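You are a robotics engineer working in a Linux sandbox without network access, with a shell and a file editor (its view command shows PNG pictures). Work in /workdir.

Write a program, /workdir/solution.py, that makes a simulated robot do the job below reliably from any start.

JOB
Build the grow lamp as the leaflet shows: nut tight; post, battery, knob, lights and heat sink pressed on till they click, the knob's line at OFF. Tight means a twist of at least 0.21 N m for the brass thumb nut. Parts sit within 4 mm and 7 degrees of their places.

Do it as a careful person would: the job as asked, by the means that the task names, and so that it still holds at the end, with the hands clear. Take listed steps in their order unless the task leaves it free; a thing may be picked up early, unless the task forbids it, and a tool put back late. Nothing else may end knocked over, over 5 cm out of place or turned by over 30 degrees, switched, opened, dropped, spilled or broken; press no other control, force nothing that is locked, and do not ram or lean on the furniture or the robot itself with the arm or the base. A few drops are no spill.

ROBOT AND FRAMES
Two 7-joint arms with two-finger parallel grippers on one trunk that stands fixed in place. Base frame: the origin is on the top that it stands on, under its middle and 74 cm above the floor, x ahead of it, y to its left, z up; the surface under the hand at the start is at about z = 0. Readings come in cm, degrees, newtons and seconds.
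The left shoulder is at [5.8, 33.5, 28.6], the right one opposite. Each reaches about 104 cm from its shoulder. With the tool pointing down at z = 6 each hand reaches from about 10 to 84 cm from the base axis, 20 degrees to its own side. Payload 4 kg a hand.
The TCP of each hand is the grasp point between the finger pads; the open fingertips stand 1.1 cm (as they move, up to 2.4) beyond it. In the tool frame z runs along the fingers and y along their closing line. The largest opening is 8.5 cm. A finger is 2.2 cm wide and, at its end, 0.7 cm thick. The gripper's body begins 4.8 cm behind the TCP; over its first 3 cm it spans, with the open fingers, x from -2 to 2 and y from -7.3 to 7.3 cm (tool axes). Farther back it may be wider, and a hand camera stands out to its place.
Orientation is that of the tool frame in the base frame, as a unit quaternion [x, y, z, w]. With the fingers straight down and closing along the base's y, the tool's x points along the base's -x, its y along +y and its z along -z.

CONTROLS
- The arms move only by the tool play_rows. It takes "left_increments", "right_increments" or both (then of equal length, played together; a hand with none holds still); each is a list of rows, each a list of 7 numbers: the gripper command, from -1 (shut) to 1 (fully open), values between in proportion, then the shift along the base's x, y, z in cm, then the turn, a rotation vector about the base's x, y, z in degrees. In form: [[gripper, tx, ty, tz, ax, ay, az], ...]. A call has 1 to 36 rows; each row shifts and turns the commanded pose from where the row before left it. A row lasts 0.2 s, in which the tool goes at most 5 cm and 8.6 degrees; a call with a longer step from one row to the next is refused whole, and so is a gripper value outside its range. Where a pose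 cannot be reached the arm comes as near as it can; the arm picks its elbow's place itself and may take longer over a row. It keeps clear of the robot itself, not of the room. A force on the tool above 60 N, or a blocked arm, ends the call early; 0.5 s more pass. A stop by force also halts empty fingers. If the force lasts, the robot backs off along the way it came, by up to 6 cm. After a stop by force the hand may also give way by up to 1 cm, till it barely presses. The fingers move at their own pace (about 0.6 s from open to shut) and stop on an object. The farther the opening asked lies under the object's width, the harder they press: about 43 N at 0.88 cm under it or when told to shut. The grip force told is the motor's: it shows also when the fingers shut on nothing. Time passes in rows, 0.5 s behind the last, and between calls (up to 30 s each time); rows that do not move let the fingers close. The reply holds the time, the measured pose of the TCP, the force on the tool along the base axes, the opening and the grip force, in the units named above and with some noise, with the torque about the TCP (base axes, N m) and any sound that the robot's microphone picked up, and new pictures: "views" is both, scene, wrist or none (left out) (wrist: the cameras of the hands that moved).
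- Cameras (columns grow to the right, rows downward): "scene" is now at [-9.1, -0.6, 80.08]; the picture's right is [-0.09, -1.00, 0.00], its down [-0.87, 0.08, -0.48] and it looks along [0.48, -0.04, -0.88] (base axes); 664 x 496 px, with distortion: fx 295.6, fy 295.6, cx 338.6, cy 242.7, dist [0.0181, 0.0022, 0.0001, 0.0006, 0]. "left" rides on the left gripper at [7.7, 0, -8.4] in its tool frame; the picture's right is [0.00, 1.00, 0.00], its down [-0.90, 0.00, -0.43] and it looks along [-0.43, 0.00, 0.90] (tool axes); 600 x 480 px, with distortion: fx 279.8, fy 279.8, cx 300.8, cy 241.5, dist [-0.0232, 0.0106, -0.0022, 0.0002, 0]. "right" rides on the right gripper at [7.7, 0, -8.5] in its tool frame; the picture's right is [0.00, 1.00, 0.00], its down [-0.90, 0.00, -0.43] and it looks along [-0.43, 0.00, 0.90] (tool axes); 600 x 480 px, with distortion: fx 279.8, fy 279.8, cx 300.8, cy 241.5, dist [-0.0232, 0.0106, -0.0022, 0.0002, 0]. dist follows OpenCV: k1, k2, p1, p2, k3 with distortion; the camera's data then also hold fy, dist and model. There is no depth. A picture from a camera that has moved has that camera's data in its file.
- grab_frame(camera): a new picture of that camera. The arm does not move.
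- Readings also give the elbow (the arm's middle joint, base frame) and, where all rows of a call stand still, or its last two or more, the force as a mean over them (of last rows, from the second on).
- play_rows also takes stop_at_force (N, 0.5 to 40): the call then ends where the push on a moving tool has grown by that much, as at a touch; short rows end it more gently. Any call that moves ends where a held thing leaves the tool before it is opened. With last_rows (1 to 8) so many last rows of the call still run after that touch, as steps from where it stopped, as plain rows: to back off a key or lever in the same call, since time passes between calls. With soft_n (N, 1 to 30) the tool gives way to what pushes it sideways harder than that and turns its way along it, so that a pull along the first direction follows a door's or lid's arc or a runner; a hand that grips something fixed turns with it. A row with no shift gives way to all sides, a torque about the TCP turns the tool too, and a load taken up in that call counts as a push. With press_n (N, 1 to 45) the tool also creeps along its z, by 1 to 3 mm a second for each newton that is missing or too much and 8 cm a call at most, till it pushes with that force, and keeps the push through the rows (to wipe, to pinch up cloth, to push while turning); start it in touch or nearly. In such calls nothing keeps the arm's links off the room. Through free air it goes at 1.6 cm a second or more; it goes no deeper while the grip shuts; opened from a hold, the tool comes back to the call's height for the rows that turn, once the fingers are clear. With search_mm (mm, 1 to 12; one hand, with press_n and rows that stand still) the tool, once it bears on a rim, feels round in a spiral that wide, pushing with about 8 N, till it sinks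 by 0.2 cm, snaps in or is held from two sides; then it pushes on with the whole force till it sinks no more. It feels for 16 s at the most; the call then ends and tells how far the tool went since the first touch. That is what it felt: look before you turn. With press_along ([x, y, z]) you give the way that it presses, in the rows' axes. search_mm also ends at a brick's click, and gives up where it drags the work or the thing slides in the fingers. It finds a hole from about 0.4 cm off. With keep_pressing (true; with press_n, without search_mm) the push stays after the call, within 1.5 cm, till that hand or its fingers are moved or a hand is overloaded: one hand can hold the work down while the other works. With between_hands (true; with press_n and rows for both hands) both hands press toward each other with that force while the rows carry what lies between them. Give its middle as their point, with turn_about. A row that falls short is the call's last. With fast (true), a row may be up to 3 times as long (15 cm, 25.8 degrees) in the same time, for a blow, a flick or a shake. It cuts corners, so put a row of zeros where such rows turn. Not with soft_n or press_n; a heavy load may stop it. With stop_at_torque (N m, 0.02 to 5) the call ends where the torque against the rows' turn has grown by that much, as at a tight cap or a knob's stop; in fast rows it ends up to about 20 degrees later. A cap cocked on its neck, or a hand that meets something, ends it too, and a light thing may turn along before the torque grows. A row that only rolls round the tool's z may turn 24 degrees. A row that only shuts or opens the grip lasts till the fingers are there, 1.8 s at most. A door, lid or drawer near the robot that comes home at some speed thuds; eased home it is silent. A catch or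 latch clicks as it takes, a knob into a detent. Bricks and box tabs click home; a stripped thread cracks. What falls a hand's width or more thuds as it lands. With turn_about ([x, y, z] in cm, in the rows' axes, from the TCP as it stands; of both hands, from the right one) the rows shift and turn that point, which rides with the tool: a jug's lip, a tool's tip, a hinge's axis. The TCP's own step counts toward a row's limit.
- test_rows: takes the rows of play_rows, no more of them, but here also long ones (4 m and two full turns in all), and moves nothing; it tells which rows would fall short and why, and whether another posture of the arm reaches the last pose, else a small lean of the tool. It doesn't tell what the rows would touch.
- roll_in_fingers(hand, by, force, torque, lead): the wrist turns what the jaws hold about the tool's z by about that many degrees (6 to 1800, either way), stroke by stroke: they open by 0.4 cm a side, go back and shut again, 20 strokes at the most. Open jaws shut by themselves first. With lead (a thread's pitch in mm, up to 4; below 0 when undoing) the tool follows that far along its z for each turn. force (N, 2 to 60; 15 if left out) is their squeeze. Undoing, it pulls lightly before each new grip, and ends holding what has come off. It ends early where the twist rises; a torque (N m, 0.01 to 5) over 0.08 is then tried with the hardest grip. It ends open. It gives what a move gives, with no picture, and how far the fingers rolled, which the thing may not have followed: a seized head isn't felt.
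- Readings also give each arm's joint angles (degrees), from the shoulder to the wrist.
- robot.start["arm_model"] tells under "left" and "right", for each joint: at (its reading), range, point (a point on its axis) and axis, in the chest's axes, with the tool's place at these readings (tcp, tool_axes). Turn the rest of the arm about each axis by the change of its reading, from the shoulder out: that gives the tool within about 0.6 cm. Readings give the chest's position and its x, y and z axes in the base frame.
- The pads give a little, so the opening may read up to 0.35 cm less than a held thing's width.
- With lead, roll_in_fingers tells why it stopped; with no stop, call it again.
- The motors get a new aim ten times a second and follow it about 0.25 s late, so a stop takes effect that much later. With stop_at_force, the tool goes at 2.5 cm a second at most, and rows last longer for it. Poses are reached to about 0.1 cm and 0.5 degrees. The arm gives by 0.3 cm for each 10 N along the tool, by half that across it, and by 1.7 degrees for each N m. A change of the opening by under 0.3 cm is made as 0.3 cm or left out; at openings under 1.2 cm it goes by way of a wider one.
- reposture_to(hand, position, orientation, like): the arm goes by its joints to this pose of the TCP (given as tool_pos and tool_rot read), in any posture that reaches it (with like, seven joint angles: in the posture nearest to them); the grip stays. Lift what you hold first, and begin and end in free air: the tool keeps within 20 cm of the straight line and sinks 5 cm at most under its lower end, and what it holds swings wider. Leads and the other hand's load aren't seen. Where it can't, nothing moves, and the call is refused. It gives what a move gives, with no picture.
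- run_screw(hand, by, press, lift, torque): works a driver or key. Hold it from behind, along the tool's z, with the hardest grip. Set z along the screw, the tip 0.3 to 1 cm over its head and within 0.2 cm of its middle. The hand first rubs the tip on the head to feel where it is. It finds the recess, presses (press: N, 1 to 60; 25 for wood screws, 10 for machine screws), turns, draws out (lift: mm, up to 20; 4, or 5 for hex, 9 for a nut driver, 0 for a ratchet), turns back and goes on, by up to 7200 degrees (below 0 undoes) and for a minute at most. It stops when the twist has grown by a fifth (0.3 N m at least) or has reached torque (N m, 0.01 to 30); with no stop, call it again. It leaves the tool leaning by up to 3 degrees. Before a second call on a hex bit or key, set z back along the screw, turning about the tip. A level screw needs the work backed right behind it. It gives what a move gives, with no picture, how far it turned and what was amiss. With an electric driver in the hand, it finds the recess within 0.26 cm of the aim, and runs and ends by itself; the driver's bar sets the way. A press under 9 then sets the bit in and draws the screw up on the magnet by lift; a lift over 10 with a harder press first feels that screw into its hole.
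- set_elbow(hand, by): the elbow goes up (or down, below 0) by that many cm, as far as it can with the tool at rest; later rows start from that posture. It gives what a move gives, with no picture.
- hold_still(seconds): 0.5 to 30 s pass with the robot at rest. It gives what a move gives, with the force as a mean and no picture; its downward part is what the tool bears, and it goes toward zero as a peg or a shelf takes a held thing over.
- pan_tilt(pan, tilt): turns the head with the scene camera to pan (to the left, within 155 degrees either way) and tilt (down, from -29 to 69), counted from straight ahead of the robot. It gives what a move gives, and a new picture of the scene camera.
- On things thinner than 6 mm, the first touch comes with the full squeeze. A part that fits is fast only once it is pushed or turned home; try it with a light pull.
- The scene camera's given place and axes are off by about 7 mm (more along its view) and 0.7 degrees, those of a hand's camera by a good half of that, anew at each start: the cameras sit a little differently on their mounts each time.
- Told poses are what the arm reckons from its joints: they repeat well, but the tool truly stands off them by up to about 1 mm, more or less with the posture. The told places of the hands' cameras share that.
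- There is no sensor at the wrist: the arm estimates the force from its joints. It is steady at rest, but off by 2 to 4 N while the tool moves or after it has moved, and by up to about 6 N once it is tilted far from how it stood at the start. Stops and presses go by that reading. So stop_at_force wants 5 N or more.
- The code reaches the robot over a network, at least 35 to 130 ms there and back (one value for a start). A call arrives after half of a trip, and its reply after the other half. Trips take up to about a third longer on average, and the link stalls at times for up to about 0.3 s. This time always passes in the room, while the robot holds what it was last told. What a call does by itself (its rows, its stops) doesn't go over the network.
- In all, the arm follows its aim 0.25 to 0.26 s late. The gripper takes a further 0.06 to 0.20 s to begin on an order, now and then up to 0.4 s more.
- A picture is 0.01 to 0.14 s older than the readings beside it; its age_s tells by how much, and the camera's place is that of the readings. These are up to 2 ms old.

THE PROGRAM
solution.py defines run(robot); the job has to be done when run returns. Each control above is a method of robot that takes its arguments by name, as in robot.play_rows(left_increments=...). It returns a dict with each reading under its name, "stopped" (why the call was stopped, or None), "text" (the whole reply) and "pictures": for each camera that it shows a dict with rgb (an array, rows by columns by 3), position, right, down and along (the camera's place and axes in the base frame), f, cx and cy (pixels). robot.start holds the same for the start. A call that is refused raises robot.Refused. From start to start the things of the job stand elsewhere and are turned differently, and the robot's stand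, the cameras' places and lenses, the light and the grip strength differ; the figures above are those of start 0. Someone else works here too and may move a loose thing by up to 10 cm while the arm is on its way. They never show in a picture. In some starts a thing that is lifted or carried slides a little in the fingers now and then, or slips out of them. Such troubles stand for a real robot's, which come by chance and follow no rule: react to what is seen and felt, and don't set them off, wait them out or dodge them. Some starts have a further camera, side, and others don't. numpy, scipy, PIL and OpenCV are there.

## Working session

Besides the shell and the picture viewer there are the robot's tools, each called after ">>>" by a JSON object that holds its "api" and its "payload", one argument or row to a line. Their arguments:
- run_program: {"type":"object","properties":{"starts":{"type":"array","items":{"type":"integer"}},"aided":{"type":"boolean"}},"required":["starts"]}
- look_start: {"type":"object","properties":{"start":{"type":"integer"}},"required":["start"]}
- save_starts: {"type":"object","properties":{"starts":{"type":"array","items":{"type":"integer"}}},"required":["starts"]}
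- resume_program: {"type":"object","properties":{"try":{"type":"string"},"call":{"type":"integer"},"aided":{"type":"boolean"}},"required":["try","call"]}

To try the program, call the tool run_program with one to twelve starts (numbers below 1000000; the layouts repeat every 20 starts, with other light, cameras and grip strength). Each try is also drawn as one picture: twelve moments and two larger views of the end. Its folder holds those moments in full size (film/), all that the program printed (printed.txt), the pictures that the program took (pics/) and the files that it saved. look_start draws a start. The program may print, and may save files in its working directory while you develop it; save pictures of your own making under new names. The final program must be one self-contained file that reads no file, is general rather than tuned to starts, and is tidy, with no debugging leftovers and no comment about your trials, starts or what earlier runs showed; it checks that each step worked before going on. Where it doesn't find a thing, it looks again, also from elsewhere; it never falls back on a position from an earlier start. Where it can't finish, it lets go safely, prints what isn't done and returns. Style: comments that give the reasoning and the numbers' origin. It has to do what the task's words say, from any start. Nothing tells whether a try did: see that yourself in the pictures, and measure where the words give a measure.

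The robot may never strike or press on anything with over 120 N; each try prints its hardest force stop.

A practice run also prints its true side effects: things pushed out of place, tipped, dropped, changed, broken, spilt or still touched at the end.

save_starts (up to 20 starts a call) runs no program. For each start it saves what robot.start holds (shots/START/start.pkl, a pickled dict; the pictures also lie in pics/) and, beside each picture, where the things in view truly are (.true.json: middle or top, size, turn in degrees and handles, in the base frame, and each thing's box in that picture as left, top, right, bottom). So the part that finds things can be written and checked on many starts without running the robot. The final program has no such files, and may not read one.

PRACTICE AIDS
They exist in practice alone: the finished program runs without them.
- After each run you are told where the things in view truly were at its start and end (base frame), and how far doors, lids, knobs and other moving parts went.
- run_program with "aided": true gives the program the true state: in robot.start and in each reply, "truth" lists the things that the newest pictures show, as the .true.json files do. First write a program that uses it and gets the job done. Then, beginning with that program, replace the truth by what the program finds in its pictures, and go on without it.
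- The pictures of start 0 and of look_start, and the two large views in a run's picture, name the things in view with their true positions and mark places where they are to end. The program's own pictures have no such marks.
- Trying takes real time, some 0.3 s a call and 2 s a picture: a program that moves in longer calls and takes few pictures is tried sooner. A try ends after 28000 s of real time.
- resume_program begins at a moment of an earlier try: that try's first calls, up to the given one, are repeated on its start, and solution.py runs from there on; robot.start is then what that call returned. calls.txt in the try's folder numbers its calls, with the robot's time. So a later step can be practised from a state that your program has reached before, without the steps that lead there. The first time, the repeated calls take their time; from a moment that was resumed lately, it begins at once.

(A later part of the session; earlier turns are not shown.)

```bash
cd /workdir; cat src/80_job.py | sed -n 1,420p
```

```text
# ---------------------------------------------------------------- the job

SURE = 0.42         # true fits score 0.5 to 0.9, chance fits mostly under 0.35,
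CLEAR = 0.65        # and fits of the right thing in a wrong pose up to 0.6
# How far a thing may be from where it was last seen (three shifts, three turns):
STANDING = [0.3, 0.3, 0.03, 0.15, 0.15, 2]          # squarely on its support,
LEANING = [0.3, 0.3, 0.3, 3, 3, 3]                  # on or against something else,
HELD = [0.08, 0.06, 0.02, 0.15, 0.3, 1]             # fast in the fingers (tool axes)
MIDDLE = np.array([32.0, -4.0, 0.0])        # of the table's part between the arms
TRAY_OF = {name: 'grey tray' if name in ('head', 'heat sink') or 'light' in name else 'yellow tray' for name in KINDS}


class Builder:
    """Works with one arm at a time while the other waits at the table's side."""

    def __init__(self, robot):
        self.robot, self.scene = robot, Scene()
        self.arms = [Arm(robot, 'right'), Arm(robot, 'left')]
        self.parked = set()
        self.grips, self.failed = [], []        # tried in this try at a step, and in earlier ones
        self.drags = []                         # the ways that the part has been drawn
        self.clicks_before, self.pokes, self.detours, self.fell = 0, 0, 0, False        # of the step in hand

    # ---- moving

    def obstacles(self, *but):
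        return [TABLE, TRUNK] + self.scene.others(*but)

    def park(self, arm):
        if arm not in self.parked:
            self.route(arm, arm.rest)
            self.parked.add(arm)

    def travel(self, arm, T):
        for other in self.arms:
            if other is not arm:
                self.park(other)
        self.parked.discard(arm)
        self.route(arm, T)

    def route(self, arm, T):
        for attempt in range(3):
            if attempt or abs(arm.joints[2]) > 50 and arm.order[2, 3] > OVERHEAD - 1:
                # The elbow has wandered, and a joint may be at its end: mend that high up.
                arm.move([shifted(arm.order, max(OVERHEAD + 3 - arm.order[2, 3], 0) * Z)])
                self.feel(arm)
                arm.repose()
            walls = [TRUNK] + [hand_at(other.order, OPEN) for other in self.arms if other is not arm]
            if arm.move(plan_route(arm, T, self.scene.others() + [TABLE], walls), 3.0 if arm.held else 4.5):
                return self.feel(arm)
            met = arm.reply['stopped']
            arm.move(arm.trail[:-4:-1])
            self.feel(arm)
            if met:
                break
        raise Setback('the arm did not get there')

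    def feel(self, arm):
        """Checks that what the hand holds is still between its fingers."""
        if arm.held and arm.width < arm.held_width - 0.5:
            raise Setback('it slipped out of the fingers')

    # ---- seeing

    def note_blockers(self, views):
        """Tells the views which known things may hide others."""
        for view in views:
            view.blockers = self.scene.others() + ([view.arm.held] if view.arm.held else [])

    def look_at(self, arm, target, twists, heights=()):
        """A view of the target for each twist: from the first of the heights at which the hand
        is well above everything, or else from overhead."""
        views = []
        for twist in twists:
            low = [(cost, T) for cost, T in (plan_view(arm, target, twist, height) for height in heights)
                   if cost < 2 and not any(way_clear(hand_at(T, width), self.obstacles(), Z, 2) for width in (0, OPEN))]
            cost, T = low[0] if low else plan_view(arm, target, twist)
            if cost < np.inf:
                self.travel(arm, T)
                views.append(arm.look())
        return views

    def sweep(self, arm, turned=0):
        """Views of the middle of the table from all round, then of the arm's own side."""
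        views = self.look_at(arm, MIDDLE, np.array([-125, -45, 45, 125]) + turned)
        for x, y, twist in ((31, 24, 50), (28, 33, 0), (31, 45, -40)):
            views += self.look_at(arm, np.array([x, -y * arm.sign, 0.0]), [twist + turned])
        return views

    def guesses(self, name, views, centre, reach, rests=None, fallen=False):
        """Where the views suggest that a thing is, within reach of the centre, best first."""
        self.note_blockers(views)
        return search(KINDS[name], views, self.scene.ground(name, centre, reach), rests, fallen)

    def accept(self, name, guesses):
        """Notes the best of the guesses, if it is good enough."""
        best = max(guesses, key=score_of, default=None)
        if best and best.score > SURE:
            self.scene.put(name, best)
            self.scene.put(name, self.scene.rested(name))
            return True
        return False

    def find(self, name, views, *where):
        return self.accept(name, self.guesses(name, views, *where))

    def survey(self):
        """Calibrates both cameras, and finds everything on the table."""
        missing = set(KINDS)
        for turned in (0, 20, -20):
            views = [view for arm in self.arms for view in self.sweep(arm, turned)]
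            if 'foot' not in missing or self.find_foot(views):
                missing = self.take_stock(views, missing - {'foot'})
            if not missing:
                break
        for name in ('foot', 'post'):       # the hands must not go low among unseen tall things
            if name in missing:
                raise Lost(f'the {name} is nowhere to be seen')
        for arm in self.arms[::-1]:
            self.calibrate_near(arm, [view for view in views if view.arm is arm])

    def find_foot(self, views):
        """Finds the foot, and by it the cameras' true places."""
        sweeps = {arm: [view for view in views if view.arm is arm] for arm in self.arms}
        for arm in self.arms:
            balance(arm, sweeps[arm])
        found = search(KINDS['foot'], [view for sweep in sweeps.values() for view in sweep[:4]],
                       self.scene.ground('foot', MIDDLE, 26))
        if found and all(calibrate(arm, found[0], sweeps[arm]) > 0.5 for arm in self.arms):
            self.scene.put('foot', appraise(found[0], views, [0.5, 0.5, 0.02, 0.02, 0.02, 2]))
        return 'foot' in self.scene.things

    def take_stock(self, views, sought):
        """Searches the views for those things.  Gives the ones that are missing still."""
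        missing = {name for name, centre in (('yellow tray', (32, 27)), ('grey tray', (32, -33)), ('leaflet', (52, -4)))
                   if name in sought and not self.find(name, views, centre, 20)}
        if 'leaflet' in missing:        # it is taken to stand as near as the trays leave room for
            self.scene.put('leaflet', Body(KINDS['leaflet'].shape, frame((46, -4, 0), turn(-90 * Z))))
        for knower in (self.scene, *self.arms):
            knower.corner = self.scene.things['leaflet'].pose[:2, 3] + CORNER
        # Large parts first, so that no piece of one is taken for a small part, and the
        # knob before the white light, from which only its line tells it.
        for name in sorted(STEP_OF, key=lambda name: -round(KINDS[name].shape.radius)):
            tray, places = self.scene.things.get(TRAY_OF[name]), []
            if tray and name in STANDS:
                places.append((apply(tray.pose, (*STANDS[name], 0)), 1.5, [UPRIGHT]))
            if tray:
                places.append((middle_of(tray), 24))
            if name in sought and not any(self.find(name, views, *place) for place in places + [(MIDDLE, 65)]):
                missing.add(name)
        return missing

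    def calibrate_near(self, arm, views):
        """From one height a shift of the camera looks much like a turn of it: two views
        of the foot from as near as the work will be tell them apart."""
        foot, near = self.scene.things['foot'], []
        for twists in ((-90, -60, -120, -30), (90, 120, 60, 30))[::1 if arm.twist(arm.order) < 0 else -1]:
            poses = (plan_view(arm, foot.pose[:3, 3], twist, height)[1] for height in (9, 13) for twist in twists)
            T = next((T for T in poses if pose_cost(arm, T, (OPEN,), self.obstacles()) < 2), None)
            if T is not None:
                self.travel(arm, T)
                near.append(arm.look())
        if near and self.follow('foot', near):
            calibrate(arm, foot, views + near)

    def look_round(self, centre, arm=None, heights=()):
        """Three views of a place from above."""
        arm = arm or min(self.arms, key=lambda arm: plan_view(arm, centre, 0)[0] + 0.5 * (arm in self.parked))
        return self.look_at(arm, centre, (-90, 0, 90) if arm.twist(arm.order) < 0 else (90, 0, -90), heights)

    def track_down(self, name, views, centre, reach):
        """Finds a thing that may have fallen.  From overhead a small part is only some 25 pixels
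        wide, so its likeliest places are looked at again from half as far."""
        guesses, places, near = self.guesses(name, views, centre, reach, fallen=name in STEP_OF), [], []
        if KINDS[name].shape.radius > 3.5:
            return self.accept(name, guesses)
        for guess in guesses:
            place = middle_of(guess)
            if guess.score > 0.3 and len(places) < 3 and all(np.linalg.norm(place - other) > 3 for other in places):
                places.append(place)
                self.scene.put(name, guess)
                near += self.guesses(name, self.look_round(place, heights=(9, 13, 18)), place, 3, fallen=True)[:1]
                if near and near[-1].score > CLEAR:
                    break
        return self.accept(name, near)

    def locate(self, name, arm=None):
        """Finds a thing that isn't where it was: near by first, then all over the table."""
        last = self.scene.things.get(name)
        if last:
            centre = middle_of(last)
            if name in STEP_OF and self.scene.seated(name, 2) and self.follow(name, self.look_round(centre, arm)):
                return
            if self.track_down(name, self.look_round(centre * [1, 1, 0], arm), centre, 22):
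                return
        for turned in (10, -20):
            views = [view for arm in ([arm] if arm else self.arms) for view in self.sweep(arm, turned)]
            if self.track_down(name, views, MIDDLE, 65):
                return
        raise Lost(f'the {name} is nowhere to be seen')

    def follow(self, name, views):
        """Fits a thing anew from where it was.  Gives whether it is there still."""
        self.note_blockers(views)
        last, fixed = self.scene.rested(name), name == 'foot' or name in self.scene.built
        body = refit(last, views, (STANDING,) if fixed else (STANDING, LEANING))
        if name == 'nut':
            body = max(body, appraise(rolled(last, 180), views, STANDING), key=score_of)
        if self.fell and not fixed and body.score < CLEAR:
            other = tumbled(KINDS[name], body, views)
            body = other if other.score > max(CLEAR, 1.15 * body.score + 0.04) else body
        if body.score > SURE:
            self.scene.put(name, body)
        return body.score > SURE

    def follow_held(self, arm, views):
        """Measures how the part lies in the fingers.  One camera tells its depth and tilt
        less well than the table did on which it stood, so these stand unless it has slid:
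        that is downward, and only a long part also swings."""
        self.feel(arm)
        self.note_blockers(views)
        held, down = arm.held, -views[-1].tool[2, :3] * [1, 0, 1]
        long = held.shape.radius > 5
        slid = [0.1 + 0.3 * abs(down[0]), 0.06, 0.1 + 0.3 * abs(down[2]), 0.3, 3 if long else 0.5, 2]
        best = refit(held, views, (HELD, slid))
        if best.score < max(SURE, 0.7 * held.score):
            pivot = frame(Z * (fingertip(arm.width) - 0.5))
            for drop, tilt in itertools.product((0, 0.5, 1.0, 1.5), (0, -7, 7, -15, 15, -25, 25) if long else (0,)):
                T = shifted(pivot @ frame(R=turn(tilt * Y)) @ inverse(pivot) @ held.pose, drop * down)
                other = appraise(Body(held.shape, T, True), views, slid)
                if other.score > 1.15 * best.score + 0.04:
                    best = other
        if best.score > 0.3:
            arm.held = best

    # ---- taking and leaving

    def resting_poses(self, name, part, rests):
        """Poses in which a part may be left, for each free place, nearest first: one in easy
        reach, with room for the hand."""
        shape, obstacles, room = part.shape, self.obstacles(name), Shape().prism(O, 5.5, 0.15, 30, edges='')
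        turns = [turn(yaw * Z) @ turn(rest) for rest in rests for yaw in range(0, 360, 20)]
        given = []
        for p in sorted(self.scene.ground(name, MIDDLE, 42)(3.0), key=lambda p: np.linalg.norm(p - middle_of(part))):
            if (16 < p[0] < 46 and p[2] < DECK and all(np.linalg.norm(p - other) > 8 for other in given)
                    and any(arm.leeway(frame(p + 3 * Z, DOWN)) > 4 for arm in self.arms)
                    and crowding(Body(room, frame(p)), obstacles) < np.inf):
                poses = [laid(shape, R, p) for R in turns]
                poses = [T for T in poses if not way_clear(Body(shape, shifted(T, 1.2 * Z)), obstacles, Z, 1.0)]
                if poses:
                    given.append(p)
                    yield poses

    def choose(self, step):
        """A plan to seat the part, or to leave it somewhere from where that is easier, or None
        if no grip reaches it; and whether it is the first of these."""
        part, obstacles = self.scene.things[step.part], self.obstacles(step.part)
        upright, overturned = part.pose[2, 2] > 0.7, part.pose[2, 2] < -0.5
        goals = [shifted(self.scene.seat(step), step.proud * Z) @ spin for spin in step.spins]
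        plan = None
        if upright or step.part != 'knob':          # a lying knob doesn't show its line
            leans = (0,) if step.part == 'nut' else LEANS       # the wrist must spin the nut about its axis
            plan = plan_move(self.arms, step, part, goals, obstacles, self.failed, leans)
        # A part goes in best from an upright grip, but the post would hardly stand on the table.
        if plan and (upright and (plan.cost < 6.5 or self.detours) or step.part == 'post' or self.detours > 3):
            return plan, True
        # One grip turns a part by a quarter.  So one that is overturned, or lies with its top
        # side hemmed in, is first laid on its edge with that side open to the next grip.
        stand, awkward = ATILT if step.part in SQUAT and not upright else (UPRIGHT,), []
        for rests in [stand] if upright else [ON_EDGE, (UPSIDE_DOWN,)] if overturned else [stand, ON_EDGE]:
            for goals in itertools.islice(self.resting_poses(step.part, part, rests), 10 if rests is ON_EDGE else 4):
                if rests is ON_EDGE:
                    goals = [goal for goal in goals if open_to_grip(self.arms, step, goal, obstacles)]
                detour = goals and plan_move(self.arms, step.unmarked, part, goals, obstacles, self.failed)
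                if detour and (not plan or detour.cost < plan.cost + 2 if upright else detour.cost < 8.5 or self.detours):
                    return detour, False
                awkward += [detour] * bool(detour)
        return (plan, True) if plan else (min(awkward, key=lambda detour: detour.cost, default=None), False)

    def grip(self, plan):
        """Shuts the fingers on the part.  Gives False if it wasn't where it had been planned for."""
        arm, name, things = plan.arm, plan.step.part, self.scene.things
        planned = things[name].pose
        arm.opening = min(plan.opening, OPEN)
        self.grips.append((arm, planned @ plan.grasp))
        self.travel(arm, backed(planned @ plan.grasp, STANDOFF))
        views = [arm.look()]
        if not self.follow(name, views):
            self.locate(name)
            return False
        seen = things[name].pose
        if not plan.step.period:        # a round part may be taken at any heading
            seen = frame(seen[:3, 3], turn_onto(planned[:3, 2], seen[:3, 2]) @ planned[:3, :3])
        T = seen @ plan.grasp
        if apart(planned @ plan.grasp, T, 0.7, 12) or arm.leeway(T) < -0.5:
            return False
        if not arm.move([backed(T, STANDOFF), T], 1.0, stop_at_force=10):
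            arm.move([backed(arm.order, 0.2)])
        views.append(arm.look())
        there = self.follow(name, views[1:]) and self.follow(name, views)
        held = inverse(views[1].tool) @ things[name].pose
        aim_error = apply(held, plan.hold.middle) - apply(inverse(plan.grasp), plan.hold.middle)
        if not there or np.abs(aim_error).max() > 0.45:
            arm.move([backed(arm.order, STANDOFF)], 2.0)
            self.locate(name)
            raise Setback('it is not between the fingers')
        if np.abs(aim_error[:2]).max() > 0.08:
            aim_error[2] = 0
            arm.move([shifted(arm.order, arm.order[:3, :3] @ aim_error)])
            held = shifted(held, -aim_error)
        arm.fingers(0)
        if not -0.4 < arm.width - plan.hold.width < 0.25:
            self.let_go(arm, plan.opening)
            self.locate(name)
            raise Setback('the fingers missed it')
        held = shifted(held, -apply(held, plan.hold.middle)[1] * Y)
        arm.held, arm.held_width = squared(Body(things.pop(name).shape, held, True), Y), arm.width
        return True

    def let_go(self, arm, opening):
        arm.fingers(opening)
        arm.held = None
        # The first row takes back what a press has left of its push.
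        arm.move([arm.pose, backed(arm.pose, 1.0), backed(arm.pose, STANDOFF)], 2.5)

    def set_down(self, arm, step, goal, T):
        """Leaves the held part at the goal, with the tool at about T."""
        self.travel(arm, shifted(self.tool_for(arm, step, T, goal), 2 * Z))
        self.follow_held(arm, [arm.look()])
        T = self.tool_for(arm, step, T, goal)
        arm.move([shifted(T, 1.5 * Z), shifted(T, 0.3 * Z)], 1.0, stop_at_force=12)
        self.touch_down(arm, 6)
        part = Body(arm.held.shape, frame(arm.pose[:3, 3], T[:3, :3]) @ arm.held.pose)
        self.scene.put(step.part, settled(part) if goal[2, 2] > 0.8 else part)
        self.let_go(arm, arm.width + 1.6)

    def put_away(self, arm, step):
        """Leaves the held part at a free place, upright if the grip allows it."""
        part, rests, options = Body(arm.held.shape, arm.pose @ arm.held.pose), KINDS[step.part].rests, []
        for goals in self.resting_poses(step.part, part, rests + (ON_END,)):
            for goal in goals:
                T = goal @ inverse(arm.held.pose)
                cost = pose_cost(arm, T, (arm.width, arm.width + 1.6), self.obstacles())
                options += [(cost + 3 * (1 - goal[2, 2]), goal, T)] * bool(cost < np.inf)
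            if any(cost < 8 for cost, _, _ in options):
                break
        if not options:
            raise Setback('there is no place to leave it')
        self.set_down(arm, step.unmarked, *min(options, key=lambda option: option[0])[1:])

    # ---- fitting a part

    def tool_for(self, arm, step, near, goal=None):
        """The tool's pose that brings the held part to the goal (its seat, if none is
        given), closest to the given one."""
        goal, held = self.scene.seat(step) if goal is None else goal, near @ arm.held.pose
        if step.period:
            goal = min((goal @ spin for spin in step.spins), key=lambda T: np.linalg.norm(offset(held, T)[3:]))
        else:
            goal = frame(goal[:3, 3], turn_onto(held[:3, 2], goal[:3, 2]) @ held[:3, :3])
        return goal @ inverse(arm.held.pose)

    def line_up(self, arm, step, T):
        """Brings the held part over its seat, by pictures that show both.  The first is
        taken from the side, as the part may hide the seat from above."""
        hover, views = (step.entry + 0.9) * Z, []
        for _ in range(7):
            T = self.tool_for(arm, step, T)
            if not views:
                asides = [shifted(T, hover + Z + side * T[:3, 1]) for side in (3.5, -3.5, 0)]
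                self.travel(arm, min(asides, key=lambda P: arm.strain(P) + 3 * (P is asides[2])
                                     + way_clear(hand_at(P, arm.width), self.obstacles(), Z, 1)))
            else:
                arm.move([shifted(T, hover + 0.5 * Z)] * (len(views) == 1) + [shifted(T, hover)], 1.5)
            views.append(arm.look())
            self.follow_held(arm, views[-2:])
            if not self.follow(step.on, views):
                self.locate('foot', arm)
                views = []
                continue
            T = self.tool_for(arm, step, T)
            if len(views) > 1 and not apart(views[-1].tool @ arm.held.pose, shifted(T, hover) @ arm.held.pose,
                                            0.05 + 0.05 * len(views), 1.5):
                return T
        raise Setback(f'it does not come over its seat on the {step.on}')

    def bear_down(self, arm, force):
        """Presses down till the tool sinks no more."""
        for _ in range(4):
            z = arm.pose[2, 3]
            arm.press(force)
            if z - arm.pose[2, 3] < 0.25 or arm.reply['stopped']:
                break
        self.feel(arm)

    def touch_down(self, arm, force):
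        """The same from free air, where a slanting tool may feel up to 6 N already."""
        self.bear_down(arm, force + np.clip(arm.upward_force - 1, 0, 5))

    def insert(self, arm, step, T):
        """Lowers the part into its seat with a light push."""
        for _ in range(2):
            T = self.line_up(arm, step, T)
            arm.move([shifted(T, (step.entry + 0.15) * Z)], 1.0, stop_at_force=15)
            self.touch_down(arm, 8)
            if arm.pose[2, 3] - T[2, 3] > step.lodged and not self.clicked():
                arm.press(12, search_mm=3)
                arm.yield_to_sides()
                self.bear_down(arm, 10)
            height = arm.pose[2, 3] - T[2, 3]
            if height < step.lodged or self.clicked():
                if height > step.proud + 0.25 and not step.clicks:
                    self.bear_down(arm, 16)
                return
            arm.move([arm.pose, shifted(arm.pose, (step.entry + 1) * Z)], 1.0)
        raise Setback('it does not go in')

    def clicked(self):
```

```bash
cd /workdir; cat src/80_job.py | sed -n 420,640p
```

```text
    def clicked(self):
        return sum(arm.clicks for arm in self.arms) > self.clicks_before

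    def press_home(self, arm, forces):
        for force in forces:
            if not self.clicked():
                arm.press(force)

    def lay_finger(self, arm, T, force):
        """Brings the shut fingertips down on what lies at T."""
        arm.opening = 0
        self.travel(arm, shifted(T, 2.5 * Z))
        arm.move([shifted(T, 0.4 * Z)], 1.0, stop_at_force=force + 2)
        self.touch_down(arm, force)

    def poke(self, name):
        """Presses a part home with the shut fingertips, which can't slide on it as a grip does."""
        body = self.scene.things[name]
        top = apply(body.pose, (0, 0, body.shape.corners[:, 2].max()))
        arm, T = plan_poke(sorted(self.arms, key=lambda arm: arm in self.parked), top + 0.2 * Z, self.obstacles(name))
        self.pokes += 1
        if arm is None:
            raise Setback('no finger reaches it')
        self.lay_finger(arm, T, 10)
        self.press_home(arm, (22, 32, 40, 45))
        for _ in range(2):      # the force is read up to 4 N high, and a tight fit takes 45: add 5 N at a time
            if not self.clicked():
                arm.shove(5 * GIVE)
        arm.move([arm.pose, shifted(arm.pose, STANDOFF * Z)], 3.0)

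    def drag(self, name):
        """Draws a part that no grip reaches into the open, under a light push of the fingertips."""
        arm, T, way = plan_drag(sorted(self.arms, key=lambda arm: arm in self.parked),
                                self.scene.things[name], self.obstacles(name), self.drags)
        self.drags.append(way)
        self.lay_finger(arm, T, min(4 + 2 * len(self.drags), 10))
        arm.move([shifted(arm.order, way)], 0.4, stop_at_force=15)
        arm.move([arm.pose, shifted(arm.pose, STANDOFF * Z)], 3.0)
        arm.opening, self.fell = OPEN, True
        self.locate(name)

    def tighten(self, arm):
        """Spins the nut down its 1.25 mm thread, six turns in all.  Asks for 0.35 N m, well
        over the 0.21 that count as tight, and well under the 0.6 at which the pads slip."""
        arm.held = None
        for torque in (0.35,) * 4 + (0.27,):
            z = arm.pose[2, 3]
            stopped = arm.take(self.robot.roll_in_fingers(
                hand=arm.side, by=1080, force=15, torque=torque, lead=1.25))['stopped']
            if stopped or arm.pose[2, 3] > z + 0.1:
                break
        arm.order, arm.opening = arm.pose, arm.width
        return 'twist' in (stopped or '')

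    def release(self, arm, step):
        """Lets go of a part in its seat, and makes it fast if the grip can.  Gives whether it is."""
        name, width = step.part, arm.held_width
        if step.clicks and slant(arm.pose) < 25:
            # Above some 30 N a part slides in the fingers; on the post they bear on its collar.
            self.press_home(arm, (18, 28, 38, 45) if width < 1.5 else (18, 28))
        self.feel(arm)
        self.scene.put(name, Body(arm.held.shape, self.tool_for(arm, step, arm.pose) @ arm.held.pose))
        fast = self.tighten(arm) if name == 'nut' else self.clicked() or not step.clicks
        self.let_go(arm, width + 1.3)
        return fast

    def inspect(self, step):
        """Checks in pictures that a part sits in its seat; if it isn't there, finds it."""
        arm = next(arm for arm in self.arms if arm not in self.parked)
        for look in range(3):
            views = self.look_round(self.scene.seat(step)[:3, 3], arm) if look else [arm.look()]
            there, seen = self.follow(step.on, views), self.follow(step.part, views)
            if seen and self.scene.seated(step.part, 0.35):
                return
            if look and (there or seen):
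                break
            if look == 1:       # the lamp has been moved, and the part may have gone with it
                self.locate('foot', arm)
                self.scene.put(step.part, Body(KINDS[step.part].shape, self.scene.seat(step)))
        if not seen:
            self.locate(step.part)
        raise Setback('it does not sit in its seat')

    def turn_in_seat(self, step):
        """Takes a part again without lifting it, to tighten the nut or to set the knob."""
        part = self.scene.things[step.part]
        goals = [self.scene.seat(step) @ spin for spin in step.spins]
        plan = plan_move(self.arms, step, part, goals, self.obstacles(step.part), self.failed, (0,))
        if not plan:
            raise Setback('no grip reaches it')
        if not self.grip(plan):
            return False
        if step.period:
            arm = plan.arm
            arm.move([frame(arm.order[:3, 3], self.tool_for(arm, step, arm.order)[:3, :3])], stop_at_torque=0.5)
        return self.release(plan.arm, step)

    def mount(self, step):
        """One try at a step.  Gives True when the part is in its seat and fast."""
        name = step.part
        if name not in self.scene.things:
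            self.locate(name)
        in_seat = self.scene.seated(name, step.lodged)
        if not in_seat or not (name == 'nut' or self.clicked() or step.clicks and self.pokes < 2):
            self.clicks_before, self.pokes = sum(arm.clicks for arm in self.arms), 0
            plan, direct = self.choose(step)
            if plan is None:
                self.drag(name)
            if plan is None or not self.grip(plan):
                return False
            arm = plan.arm
            arm.move([shifted(arm.order, 1.0 * Z)], 1.0)
            self.follow_held(arm, [arm.look()])
            if not direct:
                self.set_down(arm, plan.step, plan.goal, plan.goal @ plan.grasp)
                self.detours += 1
                return False
            self.insert(arm, step, plan.goal @ plan.grasp)
            fast = self.release(arm, step)
        elif name == 'nut' or name == 'knob' and self.clicked():
            fast = self.turn_in_seat(step)
        else:
            fast = False
        if step.clicks and not self.clicked():
            self.poke(name)
        self.inspect(step)
        if not (fast or self.clicked()):
            if name == 'battery':       # its top and bottom look alike, but it clicks only the right way up
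                self.scene.put(name, rolled(self.scene.things[name], 180))
            raise Setback('it is not fast')
        if name == 'knob' and abs(self.scene.misfit(name)[3]) > 4.5:
            raise Setback('its line is not at OFF')
        return True

    def recover(self, step):
        """After a setback: nothing in the hands, and the part's place known."""
        for arm in self.arms:
            if arm.held and arm.width > arm.held_width - 0.5:
                self.put_away(arm, step)
            elif arm.held:
                self.scene.put(step.part, Body(arm.held.shape, arm.pose @ arm.held.pose))
                arm.held, self.fell = None, True
                arm.move([arm.pose, shifted(arm.pose, 3 * Z)])
                arm.opening = OPEN
                self.locate(step.part)

    def complete(self, step):
        """Tries a step till it is done."""
        self.failed, self.drags, self.pokes, self.detours, self.fell = [], [], 0, 0, False
        self.clicks_before, losses = sum(arm.clicks for arm in self.arms), 0
        for _ in range(16):
            self.grips = []
            try:
                self.recover(step)
                if self.mount(step):
                    return self.scene.built.append(step.part)
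            except (Setback, self.robot.Refused) as setback:
                print(f'{step.part}: {setback}')
                self.failed += self.grips
                losses += isinstance(setback, Lost)
                if losses > 1:
                    break
        raise Setback(f'the {step.part} could not be put on')

    def check_saucer(self):
        """The saucer only lies in its ring, with 0.2 cm of play: what fell may have knocked it out."""
        step = STEP_OF['saucer']
        views = self.look_round(self.scene.seat(step)[:3, 3])
        self.follow('foot', views)
        self.scene.built.remove('saucer')
        if self.follow('saucer', views) and self.scene.seated('saucer', 0.25) and self.scene.misfit('saucer')[0] < 0.3:
            self.scene.built.append('saucer')
        else:
            self.complete(step)

    def build(self):
        self.survey()
        for step in STEPS:
            self.complete(step)
            if self.fell and step.part != 'saucer':
                self.check_saucer()

    def finish(self):
        """Leaves both hands empty and clear of the work."""
        for arm in sorted(self.arms, key=lambda arm: not arm.held):
            try:
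                if arm.held:
                    self.give_up(arm)
                self.park(arm)
            except (Setback, self.robot.Refused) as trouble:
                print(f'The {arm.side} arm is not parked: {trouble}.')

    def give_up(self, arm):
        """Lets go of a part for good: at a free place, or else on whatever is under it."""
        try:
            self.put_away(arm, next(step for step in STEPS if KINDS[step.part].shape is arm.held.shape))
        except (Setback, self.robot.Refused):
            if arm.width > arm.held_width - 0.5:
                depth = min(lowest(mover) for mover in movers(arm, arm.order))
                arm.move([shifted(arm.order, -depth * Z)], 0.5, stop_at_force=7)
            self.let_go(arm, arm.width + 1.6)


def run(robot):
    builder = Builder(robot)
    try:
        builder.build()
    except (Setback, robot.Refused) as trouble:
        print(f'Stopped: {trouble}.')
    builder.finish()
    missing = [step.part for step in STEPS if step.part not in builder.scene.built]
    print('Not done: ' + ', '.join(missing) if missing else 'The lamp is built.')
```

```bash
cd /workdir; cat src/60_scene.py; cat src/70_plan.py
```

```text
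# ---------------------------------------------------------------- the table and what is on it

TABLE = Body(Shape().prism((40, 0), (200, 200), -10, 0, edges=''), np.eye(4))
TRUNK = Body(Shape().prism(O, 7, 0, 70, edges='').prism((6, 33), 6, 0, 36, edges='')
             .prism((6, -33), 6, 0, 36, edges=''), np.eye(4))
CORNER = (22, -74)      # where the window behind the table meets the wall on its right, from the leaflet


def nearby(a, b, room, way=None):
    """Whether two bodies' bounding spheres come within room, or would along a way."""
    d = middle_of(b) - middle_of(a)
    if way is not None:
        d = d - max(d @ way, 0) * way
    return np.linalg.norm(d) < a.shape.radius + b.shape.radius + room


def skin_near(a, b, room, way=None):
    """The points of a's skin that may matter to b, in b's frame."""
    if a is TABLE:
        return np.zeros((0, 3))
    P = apply(inverse(b.pose) @ a.pose, a.shape.skin)
    d = P - b.shape.middle
    if way is not None:
        d = np.cross(d, way @ b.pose[:3, :3])
    return P[(d * d).sum(1) < (b.shape.radius + room) ** 2]


def crowding(mover, obstacles):
    """A cost that grows as the mover nears things, infinite where it would touch."""
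    cost = 0.0
    for other in obstacles:
        if nearby(mover, other, 1.5):
            for a, b in ((mover, other), (other, mover)):
                P = skin_near(a, b, 1.5)
                gaps = b.shape.gaps(P).min(1, initial=9)
                if gaps.min() < 0.06:
                    return np.inf
                cost += 0.5 * np.exp(-(gaps if b is other else gaps.min()) / 0.4).sum()
    return cost


def way_clear(mover, obstacles, way, margin):
    """How far the mover must go that way to be past all things by the margin."""
    need = 0.0
    for other in obstacles:
        if nearby(mover, other, 2 * margin, way):
            for a, b, w in ((mover, other, way), (other, mover, -way)):
                P = skin_near(a, b, 2 * margin, w)
                need = max(need, b.shape.way_out(P, w @ b.pose[:3, :3], margin).max(initial=0))
    return need


class Scene:
    """Where each thing was last seen, and which parts are on the lamp."""

    def __init__(self):
        self.things, self.built = {}, []
        self.corner = np.array([82, -np.inf])

    def others(self, *names):
        return [body for name, body in self.things.items() if name not in names]

    def put(self, name, body):
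        """Notes a thing's place.  What is built onto it goes along with it."""
        self.things[name] = body
        for part in self.built:
            if STEP_OF[part].on == name:
                self.put(part, Body(KINDS[part].shape, self.seat(STEP_OF[part])))

    def floor(self, points):
        """The height of the table, the tray or the foot under each point."""
        heights = np.zeros(len(points))
        for name, half, top in (('yellow tray', (12.2, 14.2), TRAY_FLOOR), ('grey tray', (12.2, 14.2), TRAY_FLOOR),
                                ('foot', (11.5, 7), DECK)):
            if name in self.things:
                heights[(np.abs(apply(inverse(self.things[name].pose), points)[:, :2]) < half).all(1)] = top
        return heights

    def ground(self, name, centre, reach):
        """Gives the places where a thing may rest within reach of the centre, by their step."""
        def places(step):
            P = np.mgrid[-reach:reach:step, -reach:reach:step, 0:1].reshape(3, -1).T
            P = P[np.hypot(P[:, 0], P[:, 1]) <= reach] + [centre[0], centre[1], 0]
            # Drip tubes lie along the wall, and look much like a lying post.
            P = P[(P[:, 0] > 2) & (P[:, 0] < self.corner[0] - 10) & (P[:, 1] > self.corner[1] + 16)]
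            if name not in STEP_OF:
                return P
            P[:, 2] = self.floor(P)
            for other, body in self.things.items():
                q = apply(inverse(body.pose), P)
                if other == 'leaflet':          # its pictures of the parts must not be taken for them
                    P = P[(q[:, 1] < 0) | (np.abs(q[:, 0]) > 21 + q[:, 1])]
                elif other in STEP_OF and other != name:
                    taken = np.linalg.norm(q - body.shape.middle, axis=1) < body.shape.radius + 1
                    taken[taken] = body.shape.gaps(q[taken] + 0.5 * body.pose[2, :3]).min(0) < 0.3
                    P = P[~taken]
            return P
        return places

    def rested(self, name):
        """A thing where it was last seen, but at the height and tilt that its support
        gives it, as a camera tells these worst."""
        body = self.things[name]
        if name not in STEP_OF:
            return on_table(body)
        if name in self.built or self.seated(name, 0.4):
            seat = self.seat(STEP_OF[name])
            if name == 'head' and 'nut' not in self.built:
                seat = seat @ frame(0.05 * Z, turn(DROOP * Y))
            R = turn_onto(body.pose[:3, 2], seat[:3, 2]) @ body.pose[:3, :3]
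            return Body(body.shape, frame((*body.pose[:2, 3], seat[2, 3]), R))
        body = squared(body, Z)
        gap = lowest(body) - self.floor(middle_of(body)[None])[0]
        return Body(body.shape, shifted(body.pose, -gap * (abs(gap) < 0.45) * Z))

    def seat(self, step):
        """The pose in which a part is to end."""
        carrier = self.things[step.on].pose
        yaw = heading((carrier if step.on == 'head' else self.things['foot'].pose)[:3, 0])
        height = {'foot': 0, 'post': DECK, 'head': DECK + STEP_OF['head'].seat[2]}[step.on]
        # The stud and the collar on it stay plumb, however the head may hang.
        above = apply(carrier, (0, 0, step.seat[2] if step.on == 'post' else 1.0 * (step.on == 'head')))
        return frame((*above[:2], height), turn(yaw * Z)) @ frame(step.seat)

    def misfit(self, name):
        """How far a part is from its seat: sideways, upward, in tilt and in heading."""
        step, T = STEP_OF[name], self.things[name].pose
        d = offset(self.seat(step), T)
        return math.hypot(d[0], d[1]), d[2], angle_between(T[:3, 2], Z), wrap(d[5], step.period) if step.period else 0

    def seated(self, name, height):
        """Whether a part stands in its seat, proud of it by no more than height."""
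        if STEP_OF[name].on not in ['foot'] + self.built:
            return False
        aside, up, tilt, _ = self.misfit(name)
        return aside < 0.45 and up < height and tilt < 7


# ---------------------------------------------------------------- planning

OVERHEAD = 24.0         # shut fingertips clear the finished lamp (18 high) by over 3 cm
STANDOFF = 4.0          # the hand waits this far back from a part to look at it
DRAG = 4.0              # a part drawn this far from its neighbour has room for a finger
STEEPEST = 62           # at a greater slant the hand's body meets the table
LEANS = (0, 10, -10, 20, -20, 30, -30, 45, -45, 60, -60, 75, -75, 90, -90, 105, -105, 120, -120, 135, -135,
         150, -150, 165, -165, 180)


@dataclass(eq=False)
class Plan:
    arm: Arm
    step: Step
    hold: Hold
    grasp: np.ndarray       # the tool in the part's frame
    opening: float
    goal: np.ndarray        # the pose in which the part is to be let go
    cost: float


def hand_at(T, width):
    return Body(gripper(round(min(width, OPEN), 1), True), T)


def backed(T, by):
    return shifted(T, -by * T[:3, 2])


def slant(T):
    return angle_between(T[:3, 2], -Z)


def pose_cost(arm, T, widths, obstacles):
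    """What it costs to bring the hand to a pose along its z and to work the fingers there."""
    if slant(T) > STEEPEST:
        return np.inf
    cost = max(arm.strain(T), arm.strain(backed(T, STANDOFF)), arm.strain(shifted(T, 5 * Z)))
    cost += slant(T) / 20 + max(slant(T) - 48, 0) / 10
    for width in widths:
        if cost < np.inf:
            cost += crowding(hand_at(T, width), obstacles) / len(widths)
    if cost < np.inf and way_clear(hand_at(T, max(widths)), obstacles, -T[:3, 2], 0) > 0:
        return np.inf
    return cost


def grasp_pose(hold, yaw, lean, depth, side):
    """The tool in the part's frame, with the fingertips depth past the band's middle
    and side beside it."""
    R = aim(yaw, lean)
    return frame(hold.middle + (depth - fingertip(hold.width)) * R[:, 2] + side * R[:, 0], R)


def bites(hold, lean):
    """The depths and side shifts at which the pads may take a band, each with a cost for
    the share of it that isn't well inside them.  A leaning finger has a low corner, which
    the shift brings over a flat part."""
    half, (slope, _, rise) = (hold.high - hold.low) / 2, aim(0, lean)[2]
    band = np.linspace(-half, half, 9)
    for depth in np.arange(half * abs(rise) + 0.6 * abs(slope), -0.25, -max(0.15, half / 5)):
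        for side in (0, 0.3, -0.3, 0.6, -0.6) if 0.4 < abs(slope) < 0.9 else (0,):
            inside = np.minimum(1.1 - np.abs(band * slope - side), depth - band * rise)
            if inside.max() > 0.3:          # with less, the fingertips ride over it
                yield depth, side, 2.6 * np.clip(1 - inside / 0.3, 0, 1).mean() + abs(side) / 2


def plan_move(arms, step, part, goals, obstacles, failed=(), leans=LEANS):
    """The best way to take a part and bring it to one of the goals, or None if no arm can
    do it in one grip.  Grips like the failed ones (an arm and a tool's pose each) count as worse."""
    styles, spins = [], step.spins
    starts = [part.pose @ spin for spin in spins]
    for hold, lean in itertools.product(step.holds, leans):
        for yaw in hold.yaws:
            turned = frame(R=aim(yaw, lean))
            ends = [min(poses, key=lambda T: slant(T @ turned)) for poses in (starts, goals)]
            here, there = (slant(T @ turned) for T in ends)
            for depth, side, cost in bites(hold, lean) if max(here, there) < STEEPEST else ():
                grasp = grasp_pose(hold, yaw, lean, depth, side)
                if all(lowest(hand_at(T @ grasp, hold.width)) > lowest(Body(part.shape, T)) + 0.06 for T in ends):
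                    styles.append((hold.cost + cost + (here + there) / 20, hold.cost + cost, there, hold, grasp))
    best = Plan(None, step, None, None, 0, None, np.inf)
    for least, cost, there, hold, grasp in sorted(styles, key=lambda style: style[0]):
        if least + 0.7 > best.cost:         # the floor's nearness alone costs about that
            break
        if crowding(hand_at(grasp, hold.width + 0.7), [Body(part.shape, np.eye(4))]) == np.inf:
            continue
        for arm in arms:
            taking, spin, room = np.inf, None, None
            for turned, (gap, tight) in itertools.product(spins, ((1.8, 0), (0.9, 0.5))):
                T = part.pose @ turned @ grasp
                total = cost + tight + sum(1.5 for other, P in failed if other is arm and not apart(P, T, 3, 40))
                if total + slant(T) / 20 < min(taking, best.cost - there / 20):
                    total += pose_cost(arm, T, (hold.width, hold.width + gap), obstacles)
                    if total < taking:
                        taking, spin, room = total, turned, gap
            for goal in goals:
                if taking + slant(goal @ grasp) / 20 + 0.2 < best.cost:
                    total = taking + pose_cost(arm, goal @ grasp, (hold.width, hold.width + 1.2), obstacles)
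                    if total < best.cost:
                        best = Plan(arm, step, hold, spin @ grasp, hold.width + room, goal @ inverse(spin), total)
    return best if best.arm else None


def open_to_grip(arms, step, pose, obstacles):
    """Whether a part standing on its edge can be taken from its top side, at half a slant."""
    for hold in step.holds:
        T = min((pose @ grasp_pose(hold, hold.yaws[0], lean, -0.2, 0) for lean in (45, -45)), key=slant)
        if any(pose_cost(arm, P, (hold.width + 1.2,), obstacles) < 4.2
               for arm in arms for P in (T, T @ frame(R=turn(180 * Z)))):
            return True
    return False


def plan_poke(arms, point, obstacles, ways=(0 * X,)):
    """An arm, and a pose that sets the lowest edge of its shut fingertips on the point,
    with room to go each of the ways from there."""
    best = (np.inf, None, None)
    for lean in LEANS[:9]:
        for (rank, arm), yaw in itertools.product(enumerate(arms), range(0, 360, 20)):
            R = aim(yaw, lean)
            T = frame(point - fingertip(0) * R[:, 2] - np.sign(R[2, 0].round(3)) * -0.9 * R[:, 0], R)
            cost = rank + abs(arm.twist(T) - arm.twist(arm.order)) / 300
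            for way in ways:
                cost += pose_cost(arm, shifted(T, way), (0,), obstacles) / len(ways) if cost < best[0] else np.inf
            best = min(best, (cost, arm, T), key=lambda option: option[0])
        if best[0] < 2 + abs(lean) / 20:
            break
    return best[1:]


def plan_drag(arms, part, obstacles, tried):
    """An arm, a pose that sets its shut fingertips on top of a part, and the way by which they
    may best draw it into the open, unlike the ways that were tried."""
    top = middle_of(part) + part.shape.way_out(part.shape.middle[None], part.pose[2, :3]) * Z
    about = np.vstack([apply(other.pose, other.shape.skin) for other in obstacles if nearby(part, other, 8)])
    about = about[(about[:, 2] > lowest(part) + 0.3) & (np.linalg.norm(about - top, axis=1) < part.shape.radius + 8)]

    def hindrance(way):
        gaps = [part.shape.gaps(apply(inverse(part.pose), about - share * way)).min(0) for share in (0.25, 0.5, 0.75, 1)]
        again = sum(angle_between(way, other) < 40 for other in tried)
        return (1 + np.exp(-np.array(gaps)).sum()) * 3 ** again + abs(top[0] + way[0] - 32) / 5

    for way in sorted((turn(yaw * Z) @ (DRAG * X) for yaw in range(0, 360, 30)), key=hindrance):
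        arm, T = plan_poke(arms, top + 0.1 * way, obstacles, (0 * way, way / 2, way))
        if arm:
            return arm, T, way
    raise Lost('no finger reaches it')


def movers(arm, T):
    """The hand at a pose, and what it holds."""
    return [hand_at(T, max(arm.width, arm.opening))] + ([Body(arm.held.shape, T @ arm.held.pose)] if arm.held else [])


def in_the_open(arm, T, obstacles):
    """The first pose back from T at which the lamp's head isn't in the way up."""
    roofs = [body for body in obstacles if lowest(body) > 10]
    poses = (backed(T, by) for by in range(0, 24, 2))
    return next((P for P in poses if not any(way_clear(mover, roofs, Z, 0) for mover in movers(arm, P))), T)


def plan_route(arm, T, obstacles, walls):
    """Poses to T: straight up, over the obstacles and round the walls, and straight
    down.  A part is carried low, and round tall things rather than over them."""
    best, start, end = (np.inf, None), in_the_open(arm, arm.order, obstacles), in_the_open(arm, T, obstacles)
    for bulge, straighten in ((0, 0), (6, 0), (-6, 0), (12, 0), (-12, 0), (0, 1)):
        poses = arm.swing(start, end, bulge, straighten)
        lifts = [max(way_clear(mover, obstacles, Z, 1.3 if arm.held else 2.0) for mover in movers(arm, P)) for P in poses]
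        # The arm follows a quarter of a second late and cuts corners: so it rises two
        # poses early, sinks as many late, and waits a row at either end.
        heights = np.array([P[2, 3] for P in poses])
        tops = np.where(np.array(lifts) > 0, heights + lifts, 0)
        lifts = np.maximum(maximum_filter(tops, 5, mode='nearest') - heights, 0)
        poses = [shifted(P, lift * Z) for P, lift in zip(poses, lifts)]
        beyond = sum(arm.leeway(P) < -1 or crowding(movers(arm, P)[0], walls) == np.inf for P in poses)
        cost = lifts.mean() + abs(bulge) / 6 + 3 * straighten + 10 * beyond
        best = min(best, (cost, poses[:1] + poses + poses[-1:]), key=lambda option: option[0])
        if not beyond and (lifts.max() < 4 or not arm.held):
            break
    return [start] * 2 * apart(start, arm.order, 1, 1) + best[1] + [end] * 2 * apart(end, T, 1, 1) + [T]


def plan_view(arm, target, twist, height=OVERHEAD):
    """A pose at that height from which the camera has the target in the clear half
    of its picture, with the last joint near twist; and its cost."""
    options = []
    for lean in (0, 10, 20, 30, -10, -20):
        R = aim(heading(target - arm.shoulder) + arm.sign * (twist - 180), lean)
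        ray, eye = R @ arm.mount[:3, :3] @ (0, -0.2, 1), R @ arm.mount[:3, 3]
        T = frame(target + ray * (height + eye[2] - target[2]) / ray[2] - eye, R)
        options.append((arm.strain(T) + abs(lean) / 40, T))
    return min(options, key=lambda option: option[0])
```

```bash
cd /workdir; cat dev/hook.py; cat dev/seg.sh; cat dev/sum.sh; ls runs/038_start58; wc -l runs/038_start58/log.txt
```

```text
# ==== development hook (not part of the final program)
import pickle as _pk, time as _tm, traceback as _tb
np.set_printoptions(precision=2, suppress=True, linewidth=220)
_REPLAY = False; _F = [None]; _LOG = []; _NAME = {id(k.shape): n for n, k in KINDS.items()}; _ST = {'t': 0, 'truth': {}, 'n': 0, 'stamp': {}}
_TN = {'foot':'lamp foot','saucer':'clay saucer','head':'white lamp head','spacer':'black spacer','battery':'green battery','knob':'timer knob','post':'square lamp post','nut':'brass thumb nut','red light':'red plug-in light','blue light':'blue plug-in light','white light':'white plug-in light','heat sink':'black heat sink','leaflet':'grow lamp leaflet','yellow tray':'yellow lamp tray','grey tray':'grey lamp tray'}
def _w(*a):
    if _F[0]: print_(f"[{_ST['n']} {_ST['t']:.0f}]", *a, file=_F[0], flush=True)
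def _tr(n):
    t = _ST['truth'].get(_TN[n])
    return f"T{t['centre']} y{t['yaw']:.0f} t{t['tilt']}" + ('' if _ST['stamp'][_TN[n]] == _ST['n'] else '(old)') if t else ''
def _bd(b, T=None):
    T = b.pose if T is None else T
    return f"{apply(T, b.shape.middle)} y{heading(T[:3,0]):.1f} t{angle_between(T[:3,2], Z):.1f} s{b.score:.2f}"
import fcntl as _fc, weakref as _wr, resource as _rs, ctypes as _ct
_LK = []; _VS = _wr.WeakSet()
def _lock(views):
    _VS.update(views)
    while not _LK and len(views) > 5 and not _REPLAY:
        for i in (0, 1):
            f = open(f'/tmp/devlock{i}', 'w')
            try: _fc.flock(f, _fc.LOCK_EX | _fc.LOCK_NB); _LK.append(f); return
            except OSError: f.close()
        import select; select.select([], [], [], 1.0)
def _unlock():
    if _LK:
        for v in _VS:
            for a in ('tones', 'slopes', 'level', 'open_pixels'): v.__dict__.pop(a, None)
        _ct.CDLL('libc.so.6').malloc_trim(0); _LK.pop().close()
_search = search
def search(kind, views, *a): _lock(views); return _search(kind, views, *a)
class _Proxy:
    def __init__(s, r): s.r = r; s.start = r.start; s.Refused = r.Refused; _LOG.append(('start', {}, s.pack(r.start)))
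    def pack(s, rep):
        rep = dict(rep); rep['pictures'] = {k: {**p, 'rgb': None} for k, p in (rep.get('pictures') or {}).items()}
        return rep
    def __getattr__(s, m):
        def f(**k):
            if _ST['n'] > 750: raise RuntimeError('too long')
            _unlock(); rep = getattr(s.r, m)(**k); _ST['n'] += 1; _ST['t'] = rep.get('time_s', 0)
            if not _REPLAY: _LOG.append((m, k, s.pack(rep)))
            for t in rep.get('truth') or []: _ST['truth'][t['name']] = t; _ST['stamp'][t['name']] = _ST['n']
            x = [l for l in rep['text'].split('\n') if not l.startswith(('stops so far', 'left_', 'right_', 'chest', 'head pan', 'time_s', 'left joints', 'right joints'))]
            side = k.get('hand') or ('left' if 'left_increments' in k else 'right')
            o = {a: b for a, b in k.items() if a in ('press_n', 'search_mm', 'torque')}
            if x or o or m != 'play_rows': _w('   ', m[:4], side[0], o, ' | '.join(x)[:260], rep[side + '_tool_pos'], 'F', rep[side + '_contact_force'], 'w', rep[side + '_width'])
            return rep
        return f
def _wrap(owner, name, after):
    get = (lambda: globals()[name]) if owner is None else (lambda: getattr(owner, name)); f = get()
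    def g(*a, **k):
        try: r = f(*a, **k)
        except Setback as e:
            if not hasattr(e, 'told'): e.told = 1; _w('!! SETBACK in', name, e)
            raise
        after(r, *a, **k); return r
    globals().__setitem__(name, g) if owner is None else setattr(owner, name, g)
_wrap(None, 'search', lambda r, kind, views, *a: _w('search', _NAME[id(kind.shape)], len(views), ' | '.join(_bd(b) for b in r[:2]), _tr(_NAME[id(kind.shape)])))
_wrap(None, 'calibrate', lambda r, arm, *a: _w('calib', arm.side, f'{r:.2f}', offset(np.eye(4), arm.correction)))
_wrap(None, 'balance', lambda r, arm, *a: _w('gains', arm.side, arm.gains))
_last = [None]; _REC = []
def _rec(kind, name, body, view, **k):
    t = _ST['truth'].get(_TN[name]); fresh = t and _ST['stamp'][_TN[name]] == _ST['n']
    _REC.append(dict(kind=kind, name=name, n=_ST['n'], side=view.arm.side, pose=view.place(body), middle=apply(view.place(body), body.shape.middle), score=body.score, tool=view.tool, corr=view.arm.correction.copy(), mount=view.arm.told_mount.copy(), truth=t if fresh else None, **k))
_wrap(None, 'appraise', lambda r, *a: _last.__setitem__(0, r))
_wrap(None, 'refit', lambda r, *a: _last.__setitem__(0, r))
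_wrap(Builder, 'inspect', lambda r, s, st: _w('  misfit', np.array(s.scene.misfit(st.part))))
_wrap(Builder, 'follow', lambda r, s, name, views: (r and _last.__setitem__(0, s.scene.things[name])) or _rec('follow', name, _last[0], views[-1], ok=r, views=len(views)) or _w('  follow', name, len(views), 'ok' if r else 'FAIL', _bd(_last[0]), _tr(name)))
_wrap(Builder, 'follow_held', lambda r, s, arm, v: _rec('held', _NAME[id(arm.held.shape)], arm.held, v[-1]) or _w('  held', _bd(arm.held, v[-1].place(arm.held)), 'tool', apply(arm.held.pose, arm.held.shape.middle), _tr(_NAME[id(arm.held.shape)])))
_wrap(Builder, 'choose', lambda r, s, st: _w('== NOGRIP', st.part) if r[0] is None else _w('== PLAN', st.part, r[0].arm.side, 'direct' if r[1] else 'DETOUR', f'cost {r[0].cost:.1f} slant {slant(s.scene.things[st.part].pose@r[0].grasp):.0f} open {r[0].opening:.1f}'))
_wrap(None, 'plan_drag', lambda r, *a: _w('== DRAG', r[0].side, r[1][:3, 3], f'slant {slant(r[1]):.0f}', r[2]))
_wrap(Builder, 'line_up', lambda r, s, arm, st, T: _w('  lined', r[:3, 3]))
_wrap(Builder, 'mount', lambda r, s, st: _w('DONE' if r else 'again', st.part, _tr(st.part), f'cpu {_tm.process_time():.0f} mb {_rs.getrusage(0).ru_maxrss >> 10}'))
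_wrap(Arm, 'move', lambda r, arm, path, *a, **k: r or _w('  MOVE ENDED', path[-1][:3, 3], arm.pose[:3, 3], arm.joints))
_wrap(Builder, 'check_saucer', lambda r, s: _w('again: saucer checked', np.array(s.scene.misfit('saucer')), _tr('saucer')))
for _n in ('grip', 'insert', 'poke', 'route', 'locate', 'inspect', 'set_down', 'put_away', 'survey'): _wrap(Builder, _n, lambda *a, **k: None)
_run = run
print_ = print
def print(*a): _w('PRINT', *a); a[0].startswith(('The lamp', 'Not done', 'CRASH')) and print_(*a)
def run(robot):
    _F[0] = open('log.txt', 'w')
    try: _run(_Proxy(robot))
    except Exception: _w(_tb.format_exc()); print('CRASH', _tb.format_exc()[-120:])
    finally:
        if not _REPLAY: _pk.dump(_LOG, open('log.pkl', 'wb')); _pk.dump(_REC, open('rec.pkl', 'wb'))
#!/bin/sh
# dev/seg.sh run from to : log lines between call numbers, compact
awk -v a=$2 -v b=$3 '{n=substr($1,2)+0} n>=a&&n<=b' /workdir/runs/$1/log.txt | grep -v -E "${4:-PRINT}" | sed -E "s/ +/ /g; s/^\[([0-9]+) [0-9]+\]/\1/; s/play //; s/\{'press_n': ([0-9]+)\}/p\1/; s/\{'press_n': ([0-9]+), 'search_mm': [0-9.]+\} the \w+ tool went since the first touch:/SEARCH/; s/stopped in row [0-9]+ \(\w+ hand\)://; s/; the commanded pose is now the measured one//; s/, / /g; s/follow //; s/\[ /[/g; s/ \]/]/g" | cut -c1-${5:-190}
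#!/bin/sh
# troubles of each run of a batch
for d in /workdir/runs/$1*; do echo "# $(basename $d) $(grep -c DONE $d/log.txt) $(tail -1 $d/log.txt | cut -c1-70)"; grep -E "SETBACK|again|FAIL|DETOUR|MOVE ENDED|search_mm|Error" $d/log.txt | sed -E 's/ +/ /g' | cut -c1-${3:-150} | head -${2:-8}; done
calls.txt
film
film.png
log.pkl
log.txt
pics
printed.txt
rec.pkl
solution.py
89 runs/038_start58/log.txt
```

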